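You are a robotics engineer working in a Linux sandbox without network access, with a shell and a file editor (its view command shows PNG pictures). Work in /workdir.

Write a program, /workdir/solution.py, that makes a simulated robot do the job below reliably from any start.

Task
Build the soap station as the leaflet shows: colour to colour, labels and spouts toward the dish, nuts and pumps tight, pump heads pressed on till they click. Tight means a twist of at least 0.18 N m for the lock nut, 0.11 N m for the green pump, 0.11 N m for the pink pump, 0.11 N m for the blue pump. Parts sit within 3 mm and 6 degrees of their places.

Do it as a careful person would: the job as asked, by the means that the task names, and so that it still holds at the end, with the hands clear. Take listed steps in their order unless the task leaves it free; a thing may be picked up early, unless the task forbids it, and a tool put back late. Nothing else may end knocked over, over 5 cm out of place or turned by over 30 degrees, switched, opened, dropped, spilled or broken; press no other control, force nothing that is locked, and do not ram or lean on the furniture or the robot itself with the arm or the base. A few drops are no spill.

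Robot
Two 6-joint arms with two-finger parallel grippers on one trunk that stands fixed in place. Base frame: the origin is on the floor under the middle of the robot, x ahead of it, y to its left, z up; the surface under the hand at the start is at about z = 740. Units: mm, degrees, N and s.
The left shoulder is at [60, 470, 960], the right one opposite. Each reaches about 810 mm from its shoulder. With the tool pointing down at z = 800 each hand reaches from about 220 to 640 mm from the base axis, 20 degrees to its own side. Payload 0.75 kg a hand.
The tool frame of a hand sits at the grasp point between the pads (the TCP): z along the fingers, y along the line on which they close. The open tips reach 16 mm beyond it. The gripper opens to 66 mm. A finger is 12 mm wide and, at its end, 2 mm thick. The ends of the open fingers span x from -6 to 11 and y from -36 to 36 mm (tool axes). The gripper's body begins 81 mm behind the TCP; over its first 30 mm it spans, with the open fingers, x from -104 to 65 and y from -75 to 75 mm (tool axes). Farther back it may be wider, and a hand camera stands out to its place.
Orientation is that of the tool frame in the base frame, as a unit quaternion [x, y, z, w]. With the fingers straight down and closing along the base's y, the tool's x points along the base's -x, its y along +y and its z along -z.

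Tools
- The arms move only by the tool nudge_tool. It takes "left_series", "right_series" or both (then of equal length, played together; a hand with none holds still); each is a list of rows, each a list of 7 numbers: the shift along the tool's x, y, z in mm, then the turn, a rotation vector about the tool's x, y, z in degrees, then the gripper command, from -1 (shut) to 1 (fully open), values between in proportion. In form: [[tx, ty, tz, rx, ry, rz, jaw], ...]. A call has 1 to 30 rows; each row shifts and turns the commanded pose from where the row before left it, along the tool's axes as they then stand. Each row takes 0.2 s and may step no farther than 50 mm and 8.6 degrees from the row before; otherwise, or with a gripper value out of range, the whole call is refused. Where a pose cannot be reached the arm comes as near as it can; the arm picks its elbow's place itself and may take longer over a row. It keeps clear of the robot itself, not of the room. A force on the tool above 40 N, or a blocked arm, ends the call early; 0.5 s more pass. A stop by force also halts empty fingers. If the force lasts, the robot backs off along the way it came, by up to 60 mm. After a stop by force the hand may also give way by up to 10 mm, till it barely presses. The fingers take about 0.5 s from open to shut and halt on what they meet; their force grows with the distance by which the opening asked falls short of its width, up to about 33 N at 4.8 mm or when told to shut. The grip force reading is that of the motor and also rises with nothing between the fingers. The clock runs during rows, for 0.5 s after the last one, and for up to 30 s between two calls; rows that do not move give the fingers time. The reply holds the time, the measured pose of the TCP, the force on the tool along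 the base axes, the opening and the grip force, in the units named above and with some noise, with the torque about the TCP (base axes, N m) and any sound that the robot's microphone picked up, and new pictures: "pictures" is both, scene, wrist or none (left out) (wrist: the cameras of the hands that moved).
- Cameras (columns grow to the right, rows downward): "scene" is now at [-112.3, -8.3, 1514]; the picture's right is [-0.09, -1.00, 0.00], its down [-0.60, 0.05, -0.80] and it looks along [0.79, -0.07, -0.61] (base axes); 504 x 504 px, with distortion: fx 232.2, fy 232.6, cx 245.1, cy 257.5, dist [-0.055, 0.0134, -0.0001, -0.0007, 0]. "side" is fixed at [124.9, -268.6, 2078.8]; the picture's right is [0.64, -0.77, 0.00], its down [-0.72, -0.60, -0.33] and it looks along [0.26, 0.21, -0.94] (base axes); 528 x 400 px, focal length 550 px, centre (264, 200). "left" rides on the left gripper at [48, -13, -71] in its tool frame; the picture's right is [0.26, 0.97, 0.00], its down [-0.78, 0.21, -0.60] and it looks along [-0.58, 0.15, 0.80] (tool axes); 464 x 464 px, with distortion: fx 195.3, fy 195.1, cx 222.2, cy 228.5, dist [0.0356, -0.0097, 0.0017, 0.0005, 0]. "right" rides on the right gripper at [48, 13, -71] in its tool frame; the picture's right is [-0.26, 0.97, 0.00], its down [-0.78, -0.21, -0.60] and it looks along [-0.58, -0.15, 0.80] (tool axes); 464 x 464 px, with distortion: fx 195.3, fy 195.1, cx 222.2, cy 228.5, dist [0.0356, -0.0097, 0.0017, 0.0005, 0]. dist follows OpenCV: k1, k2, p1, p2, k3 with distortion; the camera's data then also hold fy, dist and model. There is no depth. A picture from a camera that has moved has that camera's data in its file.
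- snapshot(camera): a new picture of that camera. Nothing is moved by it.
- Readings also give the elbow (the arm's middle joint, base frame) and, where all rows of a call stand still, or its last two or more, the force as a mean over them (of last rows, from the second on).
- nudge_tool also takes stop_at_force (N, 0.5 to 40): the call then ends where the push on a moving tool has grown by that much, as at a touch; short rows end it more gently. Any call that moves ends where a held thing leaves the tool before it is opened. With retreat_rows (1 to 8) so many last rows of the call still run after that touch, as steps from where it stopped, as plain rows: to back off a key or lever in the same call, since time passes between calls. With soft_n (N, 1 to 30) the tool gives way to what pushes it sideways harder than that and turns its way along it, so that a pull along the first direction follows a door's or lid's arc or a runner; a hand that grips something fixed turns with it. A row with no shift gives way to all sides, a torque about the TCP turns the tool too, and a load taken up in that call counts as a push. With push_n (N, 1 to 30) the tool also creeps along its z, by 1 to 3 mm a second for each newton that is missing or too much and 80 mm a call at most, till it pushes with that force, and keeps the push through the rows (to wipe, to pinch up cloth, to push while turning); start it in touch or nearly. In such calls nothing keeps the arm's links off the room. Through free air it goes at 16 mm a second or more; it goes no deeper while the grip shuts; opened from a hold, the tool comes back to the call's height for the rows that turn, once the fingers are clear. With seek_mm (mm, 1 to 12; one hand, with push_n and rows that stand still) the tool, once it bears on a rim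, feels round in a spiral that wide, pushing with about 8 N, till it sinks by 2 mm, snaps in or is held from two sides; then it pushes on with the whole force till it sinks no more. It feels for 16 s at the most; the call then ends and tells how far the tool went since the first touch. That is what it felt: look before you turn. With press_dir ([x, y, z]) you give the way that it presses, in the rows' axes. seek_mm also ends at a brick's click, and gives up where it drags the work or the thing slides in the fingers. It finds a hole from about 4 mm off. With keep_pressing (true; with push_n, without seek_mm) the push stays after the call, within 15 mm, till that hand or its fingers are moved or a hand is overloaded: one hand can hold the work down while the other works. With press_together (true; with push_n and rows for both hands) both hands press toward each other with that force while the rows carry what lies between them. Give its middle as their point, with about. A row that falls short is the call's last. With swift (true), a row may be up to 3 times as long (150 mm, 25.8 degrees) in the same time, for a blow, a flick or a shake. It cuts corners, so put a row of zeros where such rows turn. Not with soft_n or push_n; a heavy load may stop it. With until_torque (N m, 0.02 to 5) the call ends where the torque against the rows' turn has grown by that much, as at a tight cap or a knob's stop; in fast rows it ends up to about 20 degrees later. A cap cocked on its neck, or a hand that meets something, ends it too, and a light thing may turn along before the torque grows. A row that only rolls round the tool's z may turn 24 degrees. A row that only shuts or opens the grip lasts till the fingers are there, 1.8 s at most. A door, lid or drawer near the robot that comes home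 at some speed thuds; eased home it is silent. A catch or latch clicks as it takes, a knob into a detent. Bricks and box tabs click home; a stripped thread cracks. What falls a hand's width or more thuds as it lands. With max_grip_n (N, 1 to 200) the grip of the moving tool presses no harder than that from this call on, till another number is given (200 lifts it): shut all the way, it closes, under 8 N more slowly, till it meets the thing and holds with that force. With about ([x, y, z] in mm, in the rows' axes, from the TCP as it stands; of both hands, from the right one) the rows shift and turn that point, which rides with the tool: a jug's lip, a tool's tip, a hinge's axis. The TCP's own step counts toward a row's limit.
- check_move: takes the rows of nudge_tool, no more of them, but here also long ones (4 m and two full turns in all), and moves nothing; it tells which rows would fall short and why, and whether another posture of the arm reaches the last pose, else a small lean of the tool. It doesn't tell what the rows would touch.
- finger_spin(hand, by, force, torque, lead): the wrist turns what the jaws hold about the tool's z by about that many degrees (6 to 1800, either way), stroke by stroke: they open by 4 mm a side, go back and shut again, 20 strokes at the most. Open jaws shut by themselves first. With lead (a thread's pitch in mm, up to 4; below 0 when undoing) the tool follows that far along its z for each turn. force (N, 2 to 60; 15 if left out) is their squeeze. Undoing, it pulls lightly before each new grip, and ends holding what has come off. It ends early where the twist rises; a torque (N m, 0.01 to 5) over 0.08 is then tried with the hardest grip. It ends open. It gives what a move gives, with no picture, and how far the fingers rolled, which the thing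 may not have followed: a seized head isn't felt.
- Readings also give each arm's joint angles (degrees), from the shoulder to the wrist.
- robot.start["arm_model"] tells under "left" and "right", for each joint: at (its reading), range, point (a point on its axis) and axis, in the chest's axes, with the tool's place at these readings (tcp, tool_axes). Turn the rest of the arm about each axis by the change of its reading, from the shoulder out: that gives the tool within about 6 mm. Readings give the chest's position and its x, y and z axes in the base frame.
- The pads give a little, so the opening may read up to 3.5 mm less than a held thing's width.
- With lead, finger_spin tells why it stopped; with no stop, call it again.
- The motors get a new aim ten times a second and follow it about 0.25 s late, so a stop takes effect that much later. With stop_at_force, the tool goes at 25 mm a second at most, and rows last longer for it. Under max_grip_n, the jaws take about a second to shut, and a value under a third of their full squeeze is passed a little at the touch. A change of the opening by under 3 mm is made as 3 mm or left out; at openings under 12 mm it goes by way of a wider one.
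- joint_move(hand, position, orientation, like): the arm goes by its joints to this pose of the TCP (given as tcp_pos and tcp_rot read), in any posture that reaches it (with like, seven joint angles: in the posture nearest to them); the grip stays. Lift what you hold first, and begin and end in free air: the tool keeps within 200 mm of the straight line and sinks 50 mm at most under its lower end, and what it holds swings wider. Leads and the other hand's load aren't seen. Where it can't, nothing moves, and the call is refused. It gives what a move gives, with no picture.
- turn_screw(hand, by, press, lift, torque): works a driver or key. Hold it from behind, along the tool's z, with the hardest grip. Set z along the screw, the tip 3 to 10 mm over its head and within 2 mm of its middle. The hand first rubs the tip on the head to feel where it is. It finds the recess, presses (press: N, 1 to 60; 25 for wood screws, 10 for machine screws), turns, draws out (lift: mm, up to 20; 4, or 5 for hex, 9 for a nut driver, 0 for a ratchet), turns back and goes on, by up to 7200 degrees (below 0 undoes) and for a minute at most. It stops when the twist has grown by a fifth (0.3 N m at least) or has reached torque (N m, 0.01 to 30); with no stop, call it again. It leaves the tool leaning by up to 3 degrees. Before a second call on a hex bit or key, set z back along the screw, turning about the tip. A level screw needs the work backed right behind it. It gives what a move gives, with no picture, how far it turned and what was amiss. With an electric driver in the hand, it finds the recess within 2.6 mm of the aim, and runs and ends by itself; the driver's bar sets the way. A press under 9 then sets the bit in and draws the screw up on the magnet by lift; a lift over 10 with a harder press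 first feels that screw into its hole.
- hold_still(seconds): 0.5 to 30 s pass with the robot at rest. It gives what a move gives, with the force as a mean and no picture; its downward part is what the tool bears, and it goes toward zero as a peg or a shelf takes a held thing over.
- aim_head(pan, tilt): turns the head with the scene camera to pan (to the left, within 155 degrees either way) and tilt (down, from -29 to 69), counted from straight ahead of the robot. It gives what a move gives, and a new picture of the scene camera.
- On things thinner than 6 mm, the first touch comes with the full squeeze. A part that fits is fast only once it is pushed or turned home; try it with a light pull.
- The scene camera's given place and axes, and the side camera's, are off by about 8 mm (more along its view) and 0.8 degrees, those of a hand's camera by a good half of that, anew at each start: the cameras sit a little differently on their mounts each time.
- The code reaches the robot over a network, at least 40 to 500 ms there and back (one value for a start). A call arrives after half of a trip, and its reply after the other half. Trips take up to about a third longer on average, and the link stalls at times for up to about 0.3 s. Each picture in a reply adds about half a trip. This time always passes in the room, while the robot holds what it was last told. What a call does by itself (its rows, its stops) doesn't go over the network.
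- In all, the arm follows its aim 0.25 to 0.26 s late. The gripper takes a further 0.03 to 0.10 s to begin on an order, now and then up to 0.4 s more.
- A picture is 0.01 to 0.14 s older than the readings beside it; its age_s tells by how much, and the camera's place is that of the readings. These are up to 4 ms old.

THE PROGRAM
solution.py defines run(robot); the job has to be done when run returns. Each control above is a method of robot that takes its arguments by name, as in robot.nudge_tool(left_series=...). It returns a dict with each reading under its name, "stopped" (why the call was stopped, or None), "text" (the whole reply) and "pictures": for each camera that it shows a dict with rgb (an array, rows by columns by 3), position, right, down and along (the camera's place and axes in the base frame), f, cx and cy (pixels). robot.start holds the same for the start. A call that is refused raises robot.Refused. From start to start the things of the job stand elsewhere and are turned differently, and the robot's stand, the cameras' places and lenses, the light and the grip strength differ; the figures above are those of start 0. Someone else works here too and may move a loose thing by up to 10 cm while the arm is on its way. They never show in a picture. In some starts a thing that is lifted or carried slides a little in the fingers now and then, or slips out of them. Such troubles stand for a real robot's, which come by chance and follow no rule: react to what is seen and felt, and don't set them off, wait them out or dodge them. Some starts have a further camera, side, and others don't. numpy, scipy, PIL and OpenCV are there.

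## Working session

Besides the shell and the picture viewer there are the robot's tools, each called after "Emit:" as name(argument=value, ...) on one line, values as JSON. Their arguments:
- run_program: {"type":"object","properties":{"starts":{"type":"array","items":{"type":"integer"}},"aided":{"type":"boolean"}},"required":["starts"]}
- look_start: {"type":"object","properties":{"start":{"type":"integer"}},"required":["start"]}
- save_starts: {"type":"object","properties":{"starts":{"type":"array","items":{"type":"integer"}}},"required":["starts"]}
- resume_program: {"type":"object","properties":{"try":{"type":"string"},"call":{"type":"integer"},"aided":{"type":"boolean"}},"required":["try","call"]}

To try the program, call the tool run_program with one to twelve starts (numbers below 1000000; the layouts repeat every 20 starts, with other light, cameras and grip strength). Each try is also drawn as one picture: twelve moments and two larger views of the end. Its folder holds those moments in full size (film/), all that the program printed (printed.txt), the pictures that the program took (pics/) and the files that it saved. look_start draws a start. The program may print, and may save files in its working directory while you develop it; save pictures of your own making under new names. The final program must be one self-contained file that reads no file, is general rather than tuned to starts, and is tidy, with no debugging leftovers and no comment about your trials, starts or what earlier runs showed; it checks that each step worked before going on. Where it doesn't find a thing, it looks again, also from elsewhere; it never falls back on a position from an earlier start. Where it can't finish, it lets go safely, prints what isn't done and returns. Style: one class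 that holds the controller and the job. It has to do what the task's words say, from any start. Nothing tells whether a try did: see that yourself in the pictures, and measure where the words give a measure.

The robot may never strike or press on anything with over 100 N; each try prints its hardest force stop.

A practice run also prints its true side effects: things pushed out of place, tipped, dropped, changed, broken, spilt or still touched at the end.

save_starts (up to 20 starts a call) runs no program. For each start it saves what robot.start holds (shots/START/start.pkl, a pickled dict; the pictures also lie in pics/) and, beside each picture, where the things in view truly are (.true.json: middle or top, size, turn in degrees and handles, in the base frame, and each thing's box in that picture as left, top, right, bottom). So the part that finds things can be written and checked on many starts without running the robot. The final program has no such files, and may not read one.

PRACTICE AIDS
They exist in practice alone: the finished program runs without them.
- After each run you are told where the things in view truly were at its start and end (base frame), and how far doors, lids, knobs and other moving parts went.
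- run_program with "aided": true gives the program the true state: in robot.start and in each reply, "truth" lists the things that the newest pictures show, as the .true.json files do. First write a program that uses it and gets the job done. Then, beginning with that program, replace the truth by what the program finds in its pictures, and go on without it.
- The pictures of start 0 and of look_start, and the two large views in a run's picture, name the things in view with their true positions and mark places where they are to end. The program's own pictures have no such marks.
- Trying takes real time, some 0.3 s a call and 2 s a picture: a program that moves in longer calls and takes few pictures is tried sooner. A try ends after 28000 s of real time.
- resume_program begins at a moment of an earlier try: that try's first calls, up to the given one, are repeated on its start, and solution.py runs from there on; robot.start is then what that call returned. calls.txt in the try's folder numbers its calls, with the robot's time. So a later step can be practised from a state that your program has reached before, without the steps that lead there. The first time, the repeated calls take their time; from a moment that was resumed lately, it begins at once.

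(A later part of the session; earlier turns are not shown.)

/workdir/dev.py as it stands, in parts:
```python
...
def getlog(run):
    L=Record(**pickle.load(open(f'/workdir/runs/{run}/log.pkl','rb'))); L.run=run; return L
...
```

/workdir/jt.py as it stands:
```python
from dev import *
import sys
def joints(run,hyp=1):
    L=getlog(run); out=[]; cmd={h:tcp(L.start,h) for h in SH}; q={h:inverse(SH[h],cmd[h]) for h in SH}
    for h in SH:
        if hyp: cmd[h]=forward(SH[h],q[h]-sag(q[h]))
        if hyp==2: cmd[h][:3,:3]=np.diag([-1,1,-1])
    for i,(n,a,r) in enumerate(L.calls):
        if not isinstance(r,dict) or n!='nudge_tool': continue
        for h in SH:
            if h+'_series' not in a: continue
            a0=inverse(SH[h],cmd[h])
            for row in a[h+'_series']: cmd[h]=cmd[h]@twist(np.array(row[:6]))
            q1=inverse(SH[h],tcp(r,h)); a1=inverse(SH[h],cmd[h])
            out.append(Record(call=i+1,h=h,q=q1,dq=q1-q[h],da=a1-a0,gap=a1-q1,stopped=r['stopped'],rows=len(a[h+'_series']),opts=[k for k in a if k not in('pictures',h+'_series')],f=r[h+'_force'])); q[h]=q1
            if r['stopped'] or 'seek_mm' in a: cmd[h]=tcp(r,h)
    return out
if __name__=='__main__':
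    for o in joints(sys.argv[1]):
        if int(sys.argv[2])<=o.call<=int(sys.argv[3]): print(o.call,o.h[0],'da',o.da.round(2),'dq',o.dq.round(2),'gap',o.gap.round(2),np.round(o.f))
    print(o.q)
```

```bash
cd /workdir && python tr.py 027_start168 374 378 | cut -c1-140; python tr.py 027_start168 444 448 | cut -c1-140; python tr.py 027_start171 210 215 | cut -c1-140; python jt.py 027_start168 444 448; python jt.py 027_start171 211 215; python - <<'E'
from dev import *
L=getlog('027_start168'); n,a,r=L.calls[447]; print(np.array(a['left_series'])[:6].round(1)); print(r['text'][:400])
L=getlog('026_start148'); n,a,r=L.calls[259]; print(np.array(a['left_series'])[:6].round(1))
E
grep -h hauled runs/027_start16[124]/trace.txt runs/027_start17[06]/trace.txt | sed 's/  */ /g' | cut -c1-110
```

```text
375 gripped stand 11.5 of 11.1 [0.3 0.1 -0.5 -0.3 -0.2 0]
376 hauled 5 0 [-0.3 -1.1 -7.1 -0.6 0.4 0.4] 11.5 [22.8, -14, -17.3]
377 hauled 8 0 [-0.7 -5.2 -3.3 -1.8 1.1 1.1] 11.5 [20.1, -12.5, -19]
378 STOPPED nudge_tool stopped in row 3 (left hand): the force on the tool passed its limit at 40 N (the readings are from after the stop); 
378 hauled 8 0 [-104 -58.2 -6.6 -1 1.8 -87.4] 11.5 [-14.8, 10.6, 1.2]
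445 gripped stand 11.5 of 11.1 [-0.8 0 0.1 0 -0.3 0]
446 hauled 5 0 [-0.7 -1 -6.5 -0.5 0.5 0.4] 11.5 [12.7, -9.6, -11.5]
447 hauled 8 0 [-0.4 -4.7 -2.5 -1.6 1.1 1.1] 11.5 [0.2, 0.6, -17.3]
448 STOPPED nudge_tool stopped in row 4 (left hand): the force on the tool passed its limit at 40 N (the readings are from after the stop); 
448 hauled 8 0 [-93.7 -52.8 -6.8 -1.3 1.8 -87.4] 11.5 [-7.7, 5.7, 1.8]
211 gripped stand 11.4 of 11.1 [0.5 0.3 -0.1 0.1 0.4 0]
212 hauled 5 0 [-0.8 -1.4 -7.8 -0.2 0.3 0.1] 11.4 [1, -0.3, -15.3]
213 hauled 8 0 [0 -0.1 -6.9 0 0.1 -0.1] 11.4 [7.4, -6.4, -19.1]
214 hauled 11 0 [0.8 1.7 -5.8 0.6 0.1 -0.3] 11.4 [13.2, -11.4, -19.2]
215 STOPPED nudge_tool stopped in row 3 (left hand): the force on the tool passed its limit at 40 N (the readings are from after the stop); 
215 hauled 11 0 [32.4 6.8 -8.1 0.5 0 -73.7] 11.5 [-17.7, 12.5, 3.7]
444 l da [-0.01 -1.82 -0.02  0.26  0.37 -0.51] dq [-0.   -0.21  0.    0.34  0.3  -0.6 ] gap [ 0.29 -1.35  0.6   0.19 -0.24  0.4 ] [ 5. -3. -7.]
445 l da [-0. -0.  0.  0.  0. -0.] dq [-0.03 -0.04 -0.02  0.26  0.08 -0.23] gap [ 0.32 -1.31  0.62 -0.07 -0.32  0.63] [ 9. -5. -2.]
446 l da [ 0.03 -1.61 -0.37 -1.57  0.27 -0.56] dq [ 0.07 -0.12  0.14 -0.76  0.07  0.03] gap [ 0.29 -2.8   0.12 -0.88 -0.11  0.04] [ 13. -10. -12.]
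447 l da [-0.54 -0.43 -1.09 -1.42 -0.31  0.27] dq [ 0.04 -0.03 -0.26 -1.38  0.12 -0.13] gap [-0.3  -3.2  -0.7  -0.92 -0.55  0.43] [  0.   1. -17.]
448 l da [ -14.47    3.07   -2.42   71.68   -0.62 -139.09] dq [ 0.86 -0.15  1.51 -1.4  -0.61  3.95] gap [ -15.62    0.02   -4.63   72.16   -0.56 -142.62] [-8.  6.  2.]
[-11.63  -6.98 103.75   4.26  84.41  -4.52]
211 l da [0. 0. 0. 0. 0. 0.] dq [-0.03  0.03 -0.07 -0.07  0.03  0.16] gap [-0.29  0.19  0.91  0.1  -0.15 -0.86] [-11.  10.   4.]
212 l da [-0.04 -2.98 -0.91  0.17  0.66  0.37] dq [-0.12 -0.07  0.   -0.02  0.53 -0.08] gap [-0.21 -2.72  0.    0.29 -0.02 -0.42] [  1.  -0. -15.]
213 l da [ 0.48 -0.4  -0.24  0.42 -0.25 -0.25] dq [ 0.05  0.02 -0.14  0.04 -0.29  0.22] gap [ 0.22 -3.14 -0.1   0.67  0.02 -0.88] [  7.  -6. -19.]
214 l da [-0.03 -0.39  0.58  0.37 -0.24 -0.23] dq [-0.07  0.02 -0.13  0.68 -0.22 -0.31] gap [ 0.25 -3.54  0.61  0.37 -0.01 -0.8 ] [ 13. -11. -19.]
215 l da [ -6.83  13.37 -24.23  -3.21  49.47 -66.27] dq [-0.23 -1.5   3.51  1.35 -0.96 -2.72] gap [ -6.34  11.33 -27.12  -4.19  50.43 -64.35] [-18.  12.   4.]
[ -8.15  -7.8  104.02  -0.83  83.9   -6.69]
[[14.8  3.9 -3.7  0.2  0.7 -0.3 -1. ]
 [ 5.8  3.3 -4.  -0.1 -0.1 -0.1 -1. ]
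 [ 6.3  3.2 -4.  -0.   0.1 -0.  -1. ]
 [ 6.3  3.3 -4.  -0.1  0.1 -0.  -1. ]
 [ 6.3  3.3 -4.  -0.1  0.1 -0.  -1. ]
 [ 6.2  3.3 -4.  -0.1  0.  -0.  -1. ]]
time_s: 963.0
left_tcp_pos: [520.0, 69.3, 779.8]
left_tcp_rot: [0.659, 0.694, -0.19, 0.217]
left_force: [-7.7, 5.7, 1.8]
left_ft_torque: [-0.22, -0.13, -0.18]
left_grip_width: 11.5
left_grip_force: 30.9
left_joint angles: [32.9, 52.8, 0.0, 66.7, 37.9, 45.0, -78.0]
left_elbow: [290.9, 320.9, 1094.0]
right_tcp_pos: [312.8, -509.0, 1028.1]
right_tcp_rot: [0.067, 0.997, 0.037, -0.004]
right_force: [1.
[[-0.3 10.2  0.3  0.1 -0.8 -0.6 -1. ]
 [ 3.9  7.3 -1.5 -0.   0.  -0.  -1. ]
 [ 3.8  7.3 -1.5 -0.   0.  -0.  -1. ]
 [ 3.8  7.3 -1.5 -0.   0.  -0.  -1. ]
 [ 3.8  7.3 -1.5 -0.  -0.  -0.  -1. ]
 [ 3.8  7.3 -1.5 -0.  -0.  -0.  -1. ]]
 37 141.3 hauled 5 0 [-3.22 0.04 -7.5 -0.25 0.83 0.12] 59.8 [5.5, -7.2, -18.1]
 38 142.8 hauled 8 0 [-2.4 -1.62 -6.63 -0.6 0.72 0.42] 59.8 [7.0, -7.8, -19.3]
 39 144.4 hauled 11 0 [-0.96 -2.33 -5.81 -0.63 0.37 0.79] 59.8 [5.5, -5.9, -21.9]
 41 152.2 hauled 11 0 [ 3.33 -6.47 3.87 -1.62 -0.97 -0.63] 60.1 [-7.4, 15.9, -8.1]
 42 153.7 hauled 11 0 [ 2.81 -6.39 3.26 -1.56 -0.89 -0.65] 60.1 [-1.3, 2.3, -6.9]
 84 280.3 hauled 5 0 [-1. 2.62 -7.5 0.71 0.29 -0.21] 59.8 [-0.3, -0.4, -17.1]
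 85 281.9 hauled 8 0 [ 0.04 1.14 -6.3 0.35 0.1 -0.24] 59.8 [-0.3, -0.8, -17.9]
 86 283.5 hauled 11 0 [ 1.68 -0.95 -5.07 -0.05 -0.43 -0.28] 59.8 [7.3, -5.9, -20.4]
 87 290.1 hauled 11 0 [ 8.09 -12.25 -6.41 -1.47 -1.86 -0.28] 59.8 [20.6, -22.8, -20.4]
 88 291.7 hauled 11 0 [ 5.16 -8.07 1.04 -1.27 -1.69 -0.67] 59.8 [9.1, -10.1, -4.7]
 35 148.9 hauled 5 0 [-0.95 2.12 -7.76 0.67 -0.07 -0.11] 59.7 [3.4, -2.9, -18.3]
 36 150.8 hauled 8 0 [ 2.37 2.6 -6.95 0.56 -0.07 -0.12] 59.7 [4.4, -3.7, -19.2]
 37 152.7 hauled 11 0 [ 1.08 0.49 -5.19 0.33 -0.45 -0.01] 59.7 [1.5, -0.9, -20.3]
 39 162.3 hauled 11 0 [ 4.27 -5.32 -4.18 -1.71 -0.48 1.48] 59.7 [11.8, -11.3, -19.3]
 40 164.2 hauled 11 0 [ 5. -3.75 1.1 -1.16 -0.74 1.7 ] 59.7 [-4.2, 2.6, -3.6]
 47 183.5 hauled 5 0 [-2.84 0.63 -7.81 0.07 0.84 0.24] 59.8 [1.3, -1.3, -17.7]
 48 185.2 hauled 8 0 [-4.02 -1.44 -7.27 0.03 1.07 0.11] 59.8 [-0.1, 0.1, -19.3]
 49 186.8 hauled 11 0 [-1.13 -2.5 -5.89 -0.39 0.27 0.08] 59.8 [3.7, -5.9, -20.8]
 50 193.3 hauled 11 0 [ 5.75 -5.54 -3.24 -1.49 -0.63 0.93] 59.8 [11.4, -10.2, -19.7]
 51 194.9 hauled 11 0 [ 5.04 -5.86 1.67 -1.2 -0.84 0.83] 59.8 [-7.4, 5.1, -6.1]
```

```bash
cd /workdir && wc -l src/*.py && cat build.py
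```

```text
   122 src/a_geom.py
   282 src/b_vision.py
    84 src/b_xsearch.py
   130 src/c_things.py
   139 src/d_arm.py
   330 src/e_core.py
   187 src/f_handle.py
   150 src/g_fasten.py
   173 src/g_stand.py
   186 src/g_survey.py
   261 src/h_job.py
     2 src/z_run.py
  2046 total
"""build.py final | build.py EXP.py [RUN CALL]"""
import sys,glob,pickle,zlib,base64
src='\n\n'.join(open(f).read() if not open(f).read().startswith('    ') else '\0'+open(f).read() for f in sorted(glob.glob('/workdir/src/[a-z]_*.py'))).replace('\n\n\0','\n')
if sys.argv[1]!='final':
    state=''
    if len(sys.argv)>2:
        state=base64.b64encode(zlib.compress(pickle.load(open(f'runs/{sys.argv[2]}/log.pkl','rb'))['states'][int(sys.argv[3])])).decode()
    src+=open('/workdir/dev_tail.py').read()+'\n\nSTATE = %r\nBASE = %d\n\n'%(state,int(sys.argv[3]) if state else 0)+open(sys.argv[1]).read()
if sys.argv[1]=='final':
    import re
    src=''.join(l for l in src.splitlines(True) if not re.match(r'\s*(note\(|self\.checkpoint\()',l))
compile(src,'solution.py','exec'); open('/workdir/solution.py','w').write(src); print(len(src.split('\n')),'lines')
```

```bash
cd /workdir && cat src/e_core.py src/g_stand.py
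```

```text
class Trouble(Exception):
    """A step did not work."""


class SoapStation:
    """Keeps an estimate of the arms' errors and of where the things are, moves the arms, and does the job."""

    # ------------------------------------------------------------ the estimate

    def __init__(self, robot):
        self.robot, self.things, self.trays, self.rng = robot, {}, [], np.random.default_rng(0)
        self.panels, self.unexplored, self.clicks = [], TALLEST, 0
        self.cov = np.zeros((0, 0))
        self.jitter = self.reserve(np.zeros(6))
        self.arms = [self.make_arm(name, side) for name, side in (('left', 1), ('right', -1))]
        self.read(robot.start)
        for arm in self.arms:
            arm.aim = arm.q - sag(arm.q)

    def reserve(self, sigmas):
        """Makes room in the covariance for further unknowns, and tells their indices."""
        first = len(self.cov)
        self.cov = np.pad(self.cov, (0, len(sigmas)))
        self.cov[first:, first:] = np.diag(np.square(sigmas))
        return np.arange(first, len(self.cov))

    def make_arm(self, name, side):
        start = self.robot.start
        shoulder = np.array([60.0, 470.0 * side, 0]) + start['chest position']
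        sigmas = np.array(ARM_ERRORS)
        if side > 0:
            sigmas[[12, 13, 17]] = 0  # the left shoulder fixes the frame in which things are told
        return Record(name=name, side=side, shoulder=shoulder, base=shift(*shoulder), offset=np.zeros(6),
                      mount=inv(self.tcp(start, name)) @ make_view(start['pictures'][name]).pose,
                      slot=self.reserve(sigmas), lead=np.zeros(6), jaw=1.0, held=None)

    def add_thing(self, name, pose, sigmas):
        """Takes a thing to lie loose at this pose, with these deviations along and about the base's axes."""
        slot = self.things[name].slot if name in self.things else self.reserve(np.zeros(6))
        thing = self.things.setdefault(name, Record(name=name, model=model_of(name), kind=kind_of(name), slot=slot))
        thing.seat, thing.turned, thing.twist, thing.clicked, thing.least = None, 0.0, 0.0, False, 0.48
        self.assume(thing, None, pose, sigmas, frame(pose[:3, :3].T))
        return thing

    def assume(self, thing, parent, pose, sigmas, about=np.eye(4)):
        """Starts afresh on where a thing is: at this pose, in the frame of a parent thing, a hand or the base."""
        thing.parent, thing.pose = parent, pose
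        self.renew(thing.slot, 0)
        self.cov[np.ix_(thing.slot, thing.slot)] = spread(sigmas, about)

    def renew(self, slot, sigmas):
        self.cov[slot, :] = self.cov[:, slot] = 0
        self.cov[slot, slot] = np.square(sigmas)

    def loosen(self, slot, sigmas):
        self.cov[slot, slot] += np.square(sigmas)

    def pose_of(self, item):
        """The true pose of a thing or of an arm's tool."""
        if item is None:
            return np.eye(4)
        if hasattr(item, 'shoulder'):
            return self.tool_at(item, item.q)
        return self.pose_of(item.parent) @ item.pose

    @staticmethod
    def tool_at(arm, q):
        return arm.base @ forward(ORIGIN, q + arm.offset)

    @staticmethod
    def joints_for(arm, tool):
        return inverse(ORIGIN, inv(arm.base) @ tool) - arm.offset

    def dependence(self, item):
        """The small motions of a thing or tool, in the base frame, that a unit of each unknown makes."""
        if item is None:
            return np.zeros((6, len(self.cov)))
        if hasattr(item, 'shoulder'):
            h = self.dependence(None)
            h[:, item.slot[:6]] = adjoint(item.base) @ jacobian(ORIGIN, item.q + item.offset)
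            h[:, item.slot[12:]] = adjoint(item.base)
            h[:, self.jitter] = adjoint(self.pose_of(item))
        else:
            h = self.dependence(item.parent)
            h[:, item.slot] = adjoint(self.pose_of(item))
        return h

    def match(self, view, model, pose, dependence, behind=(), doubt=0.0):
        """Fits a model, expected at pose, to a hand's picture; doubt is a further covariance of that pose."""
        arm = view.arm
        camera = self.pose_of(arm) @ arm.mount
        h = dependence - self.dependence(arm)
        h[:, arm.slot[6:12]] -= adjoint(camera)
        h = adjoint(inv(pose)) @ h
        expected, cov = inv(camera) @ pose, h @ self.cov @ h.T + spread((0.15,) * 6) + doubt
        fit = fit_pose(view, model, expected, cov, [(other, inv(camera) @ at) for other, at in behind])
        fit.h, fit.prior, fit.away = h, cov, untwist(inv(expected) @ fit.pose)
        return fit

    def absorb(self, fit, least):
        """Corrects the estimate by a fit if that is convincing; a fit is lost if the picture speaks against it."""
        fit.good = fit.share >= least and fit.count >= 14 and fit.off < 5
        fit.lost = not fit.good and fit.shown >= 28
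        if fit.good:
            gain = self.cov @ fit.h.T @ inv(np.eye(6) + fit.info @ (fit.prior + spread((0.02 * norm(fit.away),) * 6)))
            self.correct(gain @ (fit.info @ fit.away + fit.pull))
            self.cov -= gain @ fit.info @ fit.h @ self.cov
            self.cov = (self.cov + self.cov.T) / 2
        return fit

    def correct(self, change):
        for arm in self.arms:
            arm.offset = arm.offset + change[arm.slot[:6]]
            arm.mount = arm.mount @ twist(change[arm.slot[6:12]])
            arm.base = arm.base @ twist(change[arm.slot[12:]])
        for thing in self.things.values():
            thing.pose = thing.pose @ twist(change[thing.slot])

    def see(self, view, thing, least=0.5, slides=((0.1, 1.5), (1, 5))):
        """Measures a thing in the newest picture, allowing that it has crept or slid if it then fits clearly better.

        slides are the shares of its slack that are tried, each with the penalty that its fit has to make up for.
        """
        known, best = (view, thing.model, self.pose_of(thing), self.dependence(thing), self.bodies(thing)), Record(score=-np.inf)
        for share, penalty in ((0, 0), *slides):
            if best.score < 21 - penalty:
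                fit = self.match(*known, share * self.slack(thing))
                fit.score, fit.slid = 25 * fit.share * min(fit.count / 40, 1) - fit.off ** 2 / 2 - penalty, share
                best = max(best, fit, key=lambda fit: fit.score)
        if best.share >= least:
            self.cov[np.ix_(thing.slot, thing.slot)] += best.slid * self.slack(thing)
        return self.absorb(best, least)

    def watch(self, view, *things):
        return [self.see(view, thing, thing.least) for thing in things]

    def slack(self, thing):
        """The covariance of the ways in which a thing may have slid: in the fingers, on its seat or on the table."""
        if hasattr(thing.parent, 'shoulder'):
            return spread((3, 0.3, 3, 1, 5, 2), inv(thing.pose) @ shift(z=10))
        if thing.parent is not None:
            return spread(thing.kind.play)
        return spread((5, 5, 0.5, 0.3, 0.3, 4), frame(thing.pose[:3, :3].T))

    def see_fingers(self, view):
        """Measures where the camera sits on the hand, from the outline of the open fingers."""
        arm, bare = view.arm, Record(**{**vars(view), 'covered': 0 * view.covered})
        edges = [np.c_[place(pose, model.edges[:, :3]), model.edges[:, 3:]] for model, pose in fingers_at(arm.width)]
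        both = shape(edges, [box((0, 1), (0, 1), (100, 101))])
        return self.absorb(self.match(bare, both, self.pose_of(arm), self.dependence(arm)), 0.75)

    def cover(self, view):
        """Marks the part of a hand's picture that its fingers hide."""
        height, width = view.covered.shape
        uv = np.stack(np.meshgrid(np.arange(1.5, width, 4), np.arange(1.5, height, 4)), -1)
        ends, mask = 150 * rays(view, uv), False
        for model, pose in fingers_at(view.arm.width):
            camera = inv(pose) @ view.arm.mount
            mask = mask | hidden(model.planes, place(camera, ends), camera[:3, 3], 1.5)
        view.covered = cv2.resize(mask.reshape(uv.shape[:2]).astype(np.float32), (width, height))

    # ------------------------------------------------------------ moving

    @staticmethod
    def tcp(reply, name):
        return frame(Rotation.from_quat(reply[name + '_tcp_rot']).as_matrix(), reply[name + '_tcp_pos'])

    def read(self, reply):
        for arm in self.arms:
            arm.q = inverse(arm.shoulder, self.tcp(reply, arm.name))
            arm.width = reply[arm.name + '_grip_width']
        self.clicks += any(word in reply.get('heard', '') for word in ('snap', 'click'))
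        self.reply = reply

    def play(self, arm, aims, look=False, may_stop=False, **options):
        """Sends the arm's aim through these joint angles, one a row, and returns a picture if asked to look."""
        rows, at = [], forward(ORIGIN, arm.aim)
        for aim in [*aims, aims[-1]]:
            goal = forward(ORIGIN, aim)
            step = untwist(inv(at) @ goal)
            count = int(max(norm(step[:3]) / 49, norm(step[3:]) / 8.5)) + 1
            for left in range(count, 0, -1):
                step = untwist(inv(at) @ goal) / left
                rows.append([*map(float, step), arm.jaw])
                at = at @ twist(step)
        arm.aim = aims[-1]
        for first in range(0, len(rows), 30):
            view = self.nudge(arm, rows[first:first + 30], look and first + 30 >= len(rows), **options)
            if self.reply['stopped']:
                arm.aim, arm.lead = arm.q, np.zeros(6)
                if not may_stop:
                    raise Trouble(f'the {arm.name} arm was stopped: {self.reply["stopped"]}')
                break
        return view

    def nudge(self, arm, rows, look, **options):
        self.read(self.robot.nudge_tool(**{arm.name + '_series': rows}, pictures='wrist' if look else 'none', **options))
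        if not look:
            return None
        view = make_view(self.reply['pictures'][arm.name])
        view.arm, view.q = arm, arm.q
        self.cover(view)
        self.renew(self.jitter, (0.2, 0.2, 0.2, 0.08, 0.08, 0.08))
        self.loosen(arm.slot[:6], 0.015)
        if arm.held:
            self.cov[np.ix_(arm.held.slot, arm.held.slot)] += 0.002 * self.slack(arm.held)
        return view

    def follow(self, arm, path, look=False, push=None, loads=None, **options):
        """Moves through joint angles, each aim leading its joint by the friction.

        With push (N) it expects contact at the end; loads are forces and torques to be exerted along the way.
        """
        aims, aim, last, moved = [], arm.aim, arm.q, np.zeros(6, bool) | (loads is not None)
        for q in path:
            moving = np.abs(q - last) > 0.04
            last = np.where(moving, q, last)
            arm.lead = np.where(moving, np.sign(q - (path[len(aims) - 1] if aims else arm.q)), arm.lead)
            moved |= moving
            aim = np.where(moved, last - sag(q) + arm.lead * friction(q), aim)
            aims.append(aim)
        if loads is not None:
            aims = [aim + self.strain(arm, q, *load) for aim, q, load in zip(aims, path, loads)]
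        if push is not None:
            strain = self.strain(arm, path[-1], push)
            aims += [aim + strain * share for share in eased(norm(push) / 3)]
        view = self.play(arm, aims, look, **options)
        if push is None and loads is None:
            rest, band = arm.q - sag(arm.q), friction(arm.q)
            arm.aim = np.where(moved, 0.3 * arm.aim + 0.7 * (rest + arm.lead * band), np.clip(arm.aim, rest - band, rest + band))
        return view

    def strain(self, arm, q, force, torque=ORIGIN):
        """The lead of the aims that makes the tool push with this force (N) and torque (N mm)."""
        motion = adjoint(inv(shift(*self.tool_at(arm, q)[:3, 3])) @ arm.base) @ jacobian(ORIGIN, q + arm.offset)
        return motion.T @ np.r_[force, torque * RAD] / STIFFNESS

    def line(self, arm, start, goal, pace=25.0):
        """The joint angles along a straight way, at pace mm a row."""
        step = untwist(inv(start) @ goal)
        shares = eased(max(norm(step[:3]) / pace, norm(step[3:]) / min(7, pace / 2)))
        return [self.joints_for(arm, start @ twist(step * share)) for share in shares]

    def swing(self, arm, start, goal, pace):
        """The joint angles along an even way between two postures."""
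        tools = [forward(ORIGIN, start + (goal - start) * share) for share in np.linspace(0, 1, 7)]
        steps = np.array([untwist(inv(a) @ b) for a, b in zip(tools, tools[1:])])
        rows = 6 * max(norm(steps[:, :3], axis=1).max() / pace, norm(steps[:, 3:], axis=1).max() / 8)
        return [start + (goal - start) * share for share in eased(rows)]

    def slide(self, arm, goal, pace=25.0, **options):
        return self.follow(arm, self.line(arm, self.pose_of(arm), goal, pace), **options)

    def relax(self, arm):
        """Takes the strain off the joints, so that the hand stays where it is when it lets go."""
        arm.lead = np.zeros(6)
        self.play(arm, [arm.aim + (arm.q - sag(arm.q) - arm.aim) * share for share in (0.4, 0.8, 1)])

    def look(self, arm):
        return self.play(arm, [arm.aim], look=True)

    def set_jaws(self, arm, width, look=False, **options):
        arm.jaw = float(np.clip(width / 33 - 1, -1, 1))
        return self.play(arm, [arm.aim], look, **options)

    # ------------------------------------------------------------ keeping clear

    def bodies(self, *but):
        return [(thing.model, self.pose_of(thing)) for thing in self.things.values() if all(thing is not other for other in but)]

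    def obstacles(self, *but):
        return np.vstack([place(pose, model.skin) for model, pose in self.bodies(*but)] + [PLINTH])

    def clearance(self, arm, q, points, width, load=None, limit=20.0):
        """The least distance, up to limit, of hand, forearm and load (model, pose in the hand) from points and table."""
        frames = [arm.base @ link for link in links(ORIGIN, q + arm.offset)]
        bodies = hand_at(frames[6], width) + ([(load[0], frames[6] @ load[1])] if load else [])
        height = min(place(pose, model.corners)[:, 2].min() for model, pose in bodies) - self.floor_at(frames[6][:3, 3])
        return gap_to(points, bodies + [(FOREARM_BODY, frames[3])], min(limit, height - self.unexplored))

    def raised(self, arm, q, level):
        """A posture with the tool as at q but no lower than level, drawn toward the shoulder as far as need be."""
        tool = self.tool_at(arm, q)
        tool[2, 3] = max(tool[2, 3], level)
        inward = unit((arm.shoulder - tool[:3, 3]) * (1, 1, 0))
        for pull in range(0, 200, 10):
            above = self.joints_for(arm, shift(*inward * pull) @ tool)
            if above[2] > min(q[2], 32) - 0.1:
                break
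        above[5] = q[5] + wrap(above[5] - q[5])
        return np.clip(above, np.minimum(q, JOINT_LOW), np.maximum(q, JOINT_HIGH))

    def travel(self, arm, goal, look=False, margin=14.0):
        """Goes to a tool pose in free air, by the lowest way that keeps clear of everything."""
        end = self.joints_for(arm, goal)
        load = (arm.held.model, arm.held.pose) if arm.held else None
        points, width = self.obstacles(arm.held), arm.width if arm.held else max(arm.width, 33 * (arm.jaw + 1))
        ends = [(self.tool_at(arm, q)[:3, 3], self.clearance(arm, q, points, width, load)) for q in (arm.q, end)]

        def spare(q):
            at = self.tool_at(arm, q)[:3, 3]
            needed = min(margin, *(gap - 1.5 + 0.15 * norm(at - point) for point, gap in ends))
            return self.clearance(arm, q, points, width, load, margin) - needed

        best = None
        for level in range(770 if arm.held else 890, 1080, 30):
            stops = [arm.q, self.raised(arm, arm.q, level), self.raised(arm, end, level), end]
            legs = [(a, b) for a, b in zip(stops, stops[1:]) if np.abs(a - b).max() > 0.05] or [(arm.q, end)]
            least = min(spare(q) for a, b in legs for q in self.swing(arm, a, b, 14))
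            if best is None or least > best[0]:
                best = least, legs
            if least >= 0:
                break
        if best[0] < -margin / 2:
            raise Trouble(f'the {arm.name} arm has no clear way')
        path = [q for a, b in best[1] for q in self.swing(arm, a, b, 30 if arm.held else 44)]
        return self.follow(arm, path, look)

    def park(self, arm):
        self.travel(arm, pointing(arm.shoulder + (250, 40 * arm.side, 70), 0))

    def make_room(self, arm):
        for other in self.arms:
            if other is not arm and norm(self.pose_of(other)[:2, 3] - other.shoulder[:2]) > 300:
                self.park(other)

    def viewpoint(self, arm, target, distance, yaw, tilt, lean=0.0):
        """The tool pose from which the hand's camera shows a point in the free part of its picture."""
        tool = pointing(ORIGIN, yaw, tilt, lean)
        return shift(*target - place(tool, arm.mount[:3, 3] + distance * unit((-0.33, 0.08 * arm.side, 0.94)))) @ tool
    # ------------------------------------------------------------ bringing the stand within reach

    def on_stand(self):
        return [thing for thing in self.things.values() if thing.parent is self.things['stand']]

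    def free_for_stand(self, poses, gap, overhang=1.0):
        """Which of these poses leave the stand on the table between the trays, and gap mm from everything."""
        stand = self.things['stand']
        points = np.unique((self.obstacles(stand, *self.on_stand())[:, :2] / 4).round(), axis=0) * 4
        free = []
        for pose in poses:
            near = points[(np.abs(points - pose[:2, 3]) < 150).all(1)]
            outside = np.abs((near - pose[:2, 3]) @ pose[:2, :2]) - STAND_HALF
            free.append((outside.max(1) > gap).all() and pose[0, 3] - np.abs(pose[0, :2]) @ STAND_HALF > self.front - overhang)
        return np.array(free)

    def stand_places(self):
        low, high = sorted(tray.pose[1, 3] for tray in self.trays)
        poses = np.array([upright(self.front + depth + np.abs(heading(yaw)[:2]) @ STAND_HALF, y, TABLE, yaw)
                          for yaw in range(0, 360, 15) for depth in (3, 20, 45, 75, 110) for y in np.arange(low + 180, high - 180, 9)])
        return poses[self.free_for_stand(poses, 9)]

    def foresee(self, step):
        """For each grip: how hard it will be for each arm to take a step's thing, and how crowded its seat will be."""
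        thing, stand = self.things[step.name], self.things['stand']
        steps = list(itertools.takewhile(lambda other: other is not step, itertools.chain(*self.panels)))
        built = np.vstack([stand.model.skin] + [place(other.seat, model_of(other.name).skin) for other in steps if other.action == 'put'])
        others = self.obstacles(thing, stand, *(self.things[other.name] for other in steps))
        tools = self.pose_of(thing) @ np.array([grip.pose for grip in thing.kind.grips])
        taking = np.array([[grip.cost for grip in thing.kind.grips] + self.awkwardness(arm, tools, thing.kind.lift) for arm in self.arms])
        others = others[norm(others - self.pose_of(thing)[:3, 3], axis=1) < 250]
        for g in np.flatnonzero(taking.min(0) < 7):
            taking[:, g] += crowding(tools[g], thing.kind.grips[g].width, others)
        seats = [step.seat @ turn(Z, yaw) for yaw in ((0, 180) if thing.model.period == 180 else (0,))]
        putting = [(g, seat @ grip.pose, crowding(seat @ grip.pose, grip.width, built))
                   for g, grip in enumerate(thing.kind.grips) for seat in seats if abs(grip.tilt) <= 50]
        return Record(tools=tools, taking=taking, putting=[way for way in putting if way[2] < np.inf])

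    def reach_costs(self, step, poses):
        """How hard a step is with the stand at each of these poses, its posts and bottles in the way of the hand."""
        if step.action != 'put':
            return np.min([way.cost for way in self.accesses((poses @ step.seat)[:, :3, 3], step.action)], 0)
        thing, step.outlook = self.things[step.name], step.outlook or self.foresee(step)
        tilts = np.array([grip.tilt for grip in thing.kind.grips])
        row = np.array([(x, ROW, z, 1) for x in np.linspace(*POSTS, 5) for z in (60, 90, 119)])
        row, costs = (poses @ row.T)[:, :3].transpose(0, 2, 1).reshape(-1, 3), np.full(len(poses), np.inf)
        for arm, reach in zip(self.arms, step.outlook.taking):
            taking = np.tile(reach[:, None], len(poses))
            for g in np.flatnonzero(reach < 7):
                gap = distances(PALM.planes, place(inv(step.outlook.tools[g]), row)).reshape(len(poses), -1).min(1)
                taking[g] += np.where(gap < 8, np.inf, 2 * (gap < 14))
            if thing.model.period == 0:
                taking = np.array([taking[tilts == tilt].min(0) for tilt in tilts])
            if thing.model.size < 70:
                taking = np.minimum(taking, DETOUR)
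            for g, tool, crowded in step.outlook.putting:
                if taking[g].min() <= DETOUR:
                    costs = np.minimum(costs, taking[g] + crowded + self.awkwardness(arm, poses @ tool, self.headroom(thing)))
        return costs

    def best_place(self, steps):
        """Where the stand should be for the first of these steps; None: here.

        It is to be moved seldom and early, and to be turned little once the bottles are in.
        """
        poses = np.array([self.pose_of(self.things['stand']), *self.places])
        extra = 0.2 * (poses[:, 0, 3] - np.abs(poses[:, 0, :2]) @ STAND_HALF < self.front + 10)
        extra[1:] += np.where(self.free_for_stand(self.places, 6), 0.05, np.inf)
        near = norm((poses - poses[0])[:, :2] @ (120, 0, 0, 1), axis=1) < 35
        yaws = bearing(poses[:, :2, 0].T)
        turns, total, moves = np.abs(wrap(yaws[:, None] - yaws)), np.zeros(len(poses)), np.zeros((len(poses), 1))
        light = [step for panel in self.panels[:2] for step in panel] + self.panels[2][:1]
        for later, step in enumerate(reversed(steps)):
            if step.costs is None:
                step.outlook = None
                step.costs = self.reach_costs(step, self.places)
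            costs = np.where(step.stuck & near, np.inf, np.r_[self.reach_costs(step, poses[:1]), step.costs])
            total = np.minimum(costs, 1000) + extra + (moves + total).min(1)
            moves = (6 + turns / 100 if any(step is other for other in light) else 10 + turns / 8) - 0.05 * later
            np.fill_diagonal(moves, 0)
        best = (moves[0] + total).argmin()
        return poses[best] if best else None

    def stand_routes(self, start, goal, overhang):
        """The clearest ways for the stand, each as an array of poses, that turn it where there is room for it."""
        middle, turning = np.mean([tray.pose[1, 3] for tray in self.trays]), wrap(yaw_of(goal) - yaw_of(start))
        bends = [[(self.front + depth, middle + aside, share) for share in (0, 1)] for depth in (80, 110, 140) for aside in (0, -15, 15)]
        routes = []
        for bend, angle in itertools.product([[], *bends], [turning, turning - 360 * np.sign(turning)][:1 + (abs(turning) > 140)]):
            stops = np.array([(*start[:2, 3], 0), *bend, (*goal[:2, 3], 1)]) * (1, 1, angle) + (0, 0, yaw_of(start))
            ways = [np.linspace(a, b, int(norm((b - a) / (9, 9, 4))) + 2)[1:] for a, b in zip(stops, stops[1:])]
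            routes.append(np.array([upright(x, y, TABLE, yaw) for x, y, yaw in np.vstack(ways)]))
        blocked = [np.sum(~self.free_for_stand(route, 4, overhang)) for route in routes]
        return [route for route, count in zip(routes, blocked) if count == min(blocked)]

    def plan_shift(self, goal, laden):
        """The best arm, grip and way for moving the stand toward a pose, as far as the arm can follow."""
        stand, options = self.things['stand'], []
        start, points, others = self.pose_of(stand), self.obstacles(), self.obstacles(stand, *self.on_stand())
        if laden:
            choice = grips(43.7, 74, LENGTHWISE, self.things[list(self.pockets)[1] + ' bottle'].pose[:2, 3])
        else:
            choice = grips(59.7, 20, LENGTHWISE, (0, ROW))
            choice += [grip for x in (-28.5, 28.5) for grip in grips(11.1, 18, (-90, 90), (x, ROW), cost=2)]
        routes = self.stand_routes(start, goal, 18 if laden else 60)
        for arm, grip in itertools.product(self.arms, choice):
            first = self.awkwardness(arm, np.array([start @ grip.pose]), 10)[0]
            if first < 6:
                first += self.hindrance(arm, start @ grip.pose, grip.width, points)
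            for route in routes if first < 9 else ():
                stretch = np.maximum(55 - self.joints_for(arm, route @ grip.pose)[:, 2], 0) / 12
                costs = np.maximum.accumulate(self.awkwardness(arm, route @ grip.pose, 10) + stretch)
                count = np.sum(costs < 7.5)
                if count:
                    cost = grip.cost + max(first, costs[count - 1]) + 0.05 * count + 0.5 * (len(route) - count) + 6 * (count < len(route))
                    options.append(Record(cost=cost, arm=arm, grip=grip, route=route[:count], whole=count == len(route)))
        for way in sorted(options, key=lambda way: way.cost):
            postures = self.joints_for(way.arm, way.route[::-4] @ way.grip.pose)
            if all(self.clearance(way.arm, q, others, way.grip.width + 8, limit=4) >= 4 for q in postures):
                return way
        raise Trouble('the stand cannot be moved')

    def haul(self, arm, hold, poses, weight, friction):
        """Moves the gripped stand through these poses, bearing its weight or pulling against its friction (N)."""
        loads = []
        for before, after in zip([self.pose_of(arm) @ inv(hold), *poses], poses):
            feet = place(after, STAND_FEET)
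            forces = (friction * unit((feet - place(before, STAND_FEET)) * (1, 1, 0)) + weight * Z) / 4
            loads.append((forces.sum(0), np.cross(feet - (after @ hold)[:3, 3], forces).sum(0)))
        self.follow(arm, self.joints_for(arm, poses @ hold), loads=loads, may_stop=True)
        note('hauled', weight, friction, untwist(inv(poses[-1]) @ self.pose_of(arm) @ inv(hold)), arm.width, self.reply[arm.name + '_force'])
        return not self.reply['stopped']

    def carry_stand(self, arm, hold, route):
        """Carries the light stand just clear of the table."""
        start = self.pose_of(self.things['stand'])
        for weight in (5, 8, 11):
            going = self.haul(arm, hold, np.array([shift(z=z) @ start for z in (2, 4, 6, 8)]), weight, 0)
            if not going or (self.pose_of(arm) @ inv(hold))[2, 3] > TABLE + 3:
                break
        if going and self.haul(arm, hold, shift(z=8) @ route, weight, 0):
            self.haul(arm, hold, np.array([shift(z=z) @ route[-1] for z in (6, 4, 2, 0)]), weight, 0)

    def drag_stand(self, arm, hold, route):
        """Slides the laden stand over the table."""
        going = self.haul(arm, hold, np.repeat(route, 2, 0), 1, 4)
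        for friction in (4.5, 5.5, 6.5):
            if going and apart(self.pose_of(arm) @ inv(hold), route[-1]) > 7:
                going = self.haul(arm, hold, route[[-1, -1]], 1, friction)

    def shift_stand(self, goal):
        """Moves the stand to a pose, gripping anew where an arm can follow no farther."""
        stand = self.things['stand']
        laden = any(thing.name.endswith('bottle') for thing in self.on_stand())
        for _ in range(5):
            way = self.plan_shift(goal, laden)
            arm = way.arm
            note('drag', arm.name, way.grip.tilt, way.grip.width, len(way.route), way.whole, untwist(self.pose_of(stand)), untwist(goal))
            self.make_room(arm)
            hold = inv(self.grasp(arm, stand, way.grip))
            (self.drag_stand if laden else self.carry_stand)(arm, hold, way.route)
            end = self.pose_of(arm) @ inv(hold)
            end = upright(*end[:2, 3], TABLE, yaw_of(end))
            self.assume(stand, None, end, (4, 4, 0.3, 0.1, 0.1, 3))
            if arm.width > 5:
                self.slide(arm, end @ hold, 3, push=-3 * Z, may_stop=True)
                self.relax(arm)
            self.set_jaws(arm, arm.width + 12 * (arm.width > 5))
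            self.see(self.slide(arm, withdrawn(self.pose_of(arm), 70), 12, look=True), stand)
            self.inspect(stand)
            note('dragged', untwist(self.pose_of(stand)))
            if apart(self.pose_of(stand), goal) < (20 if way.whole else 9):
                return
```

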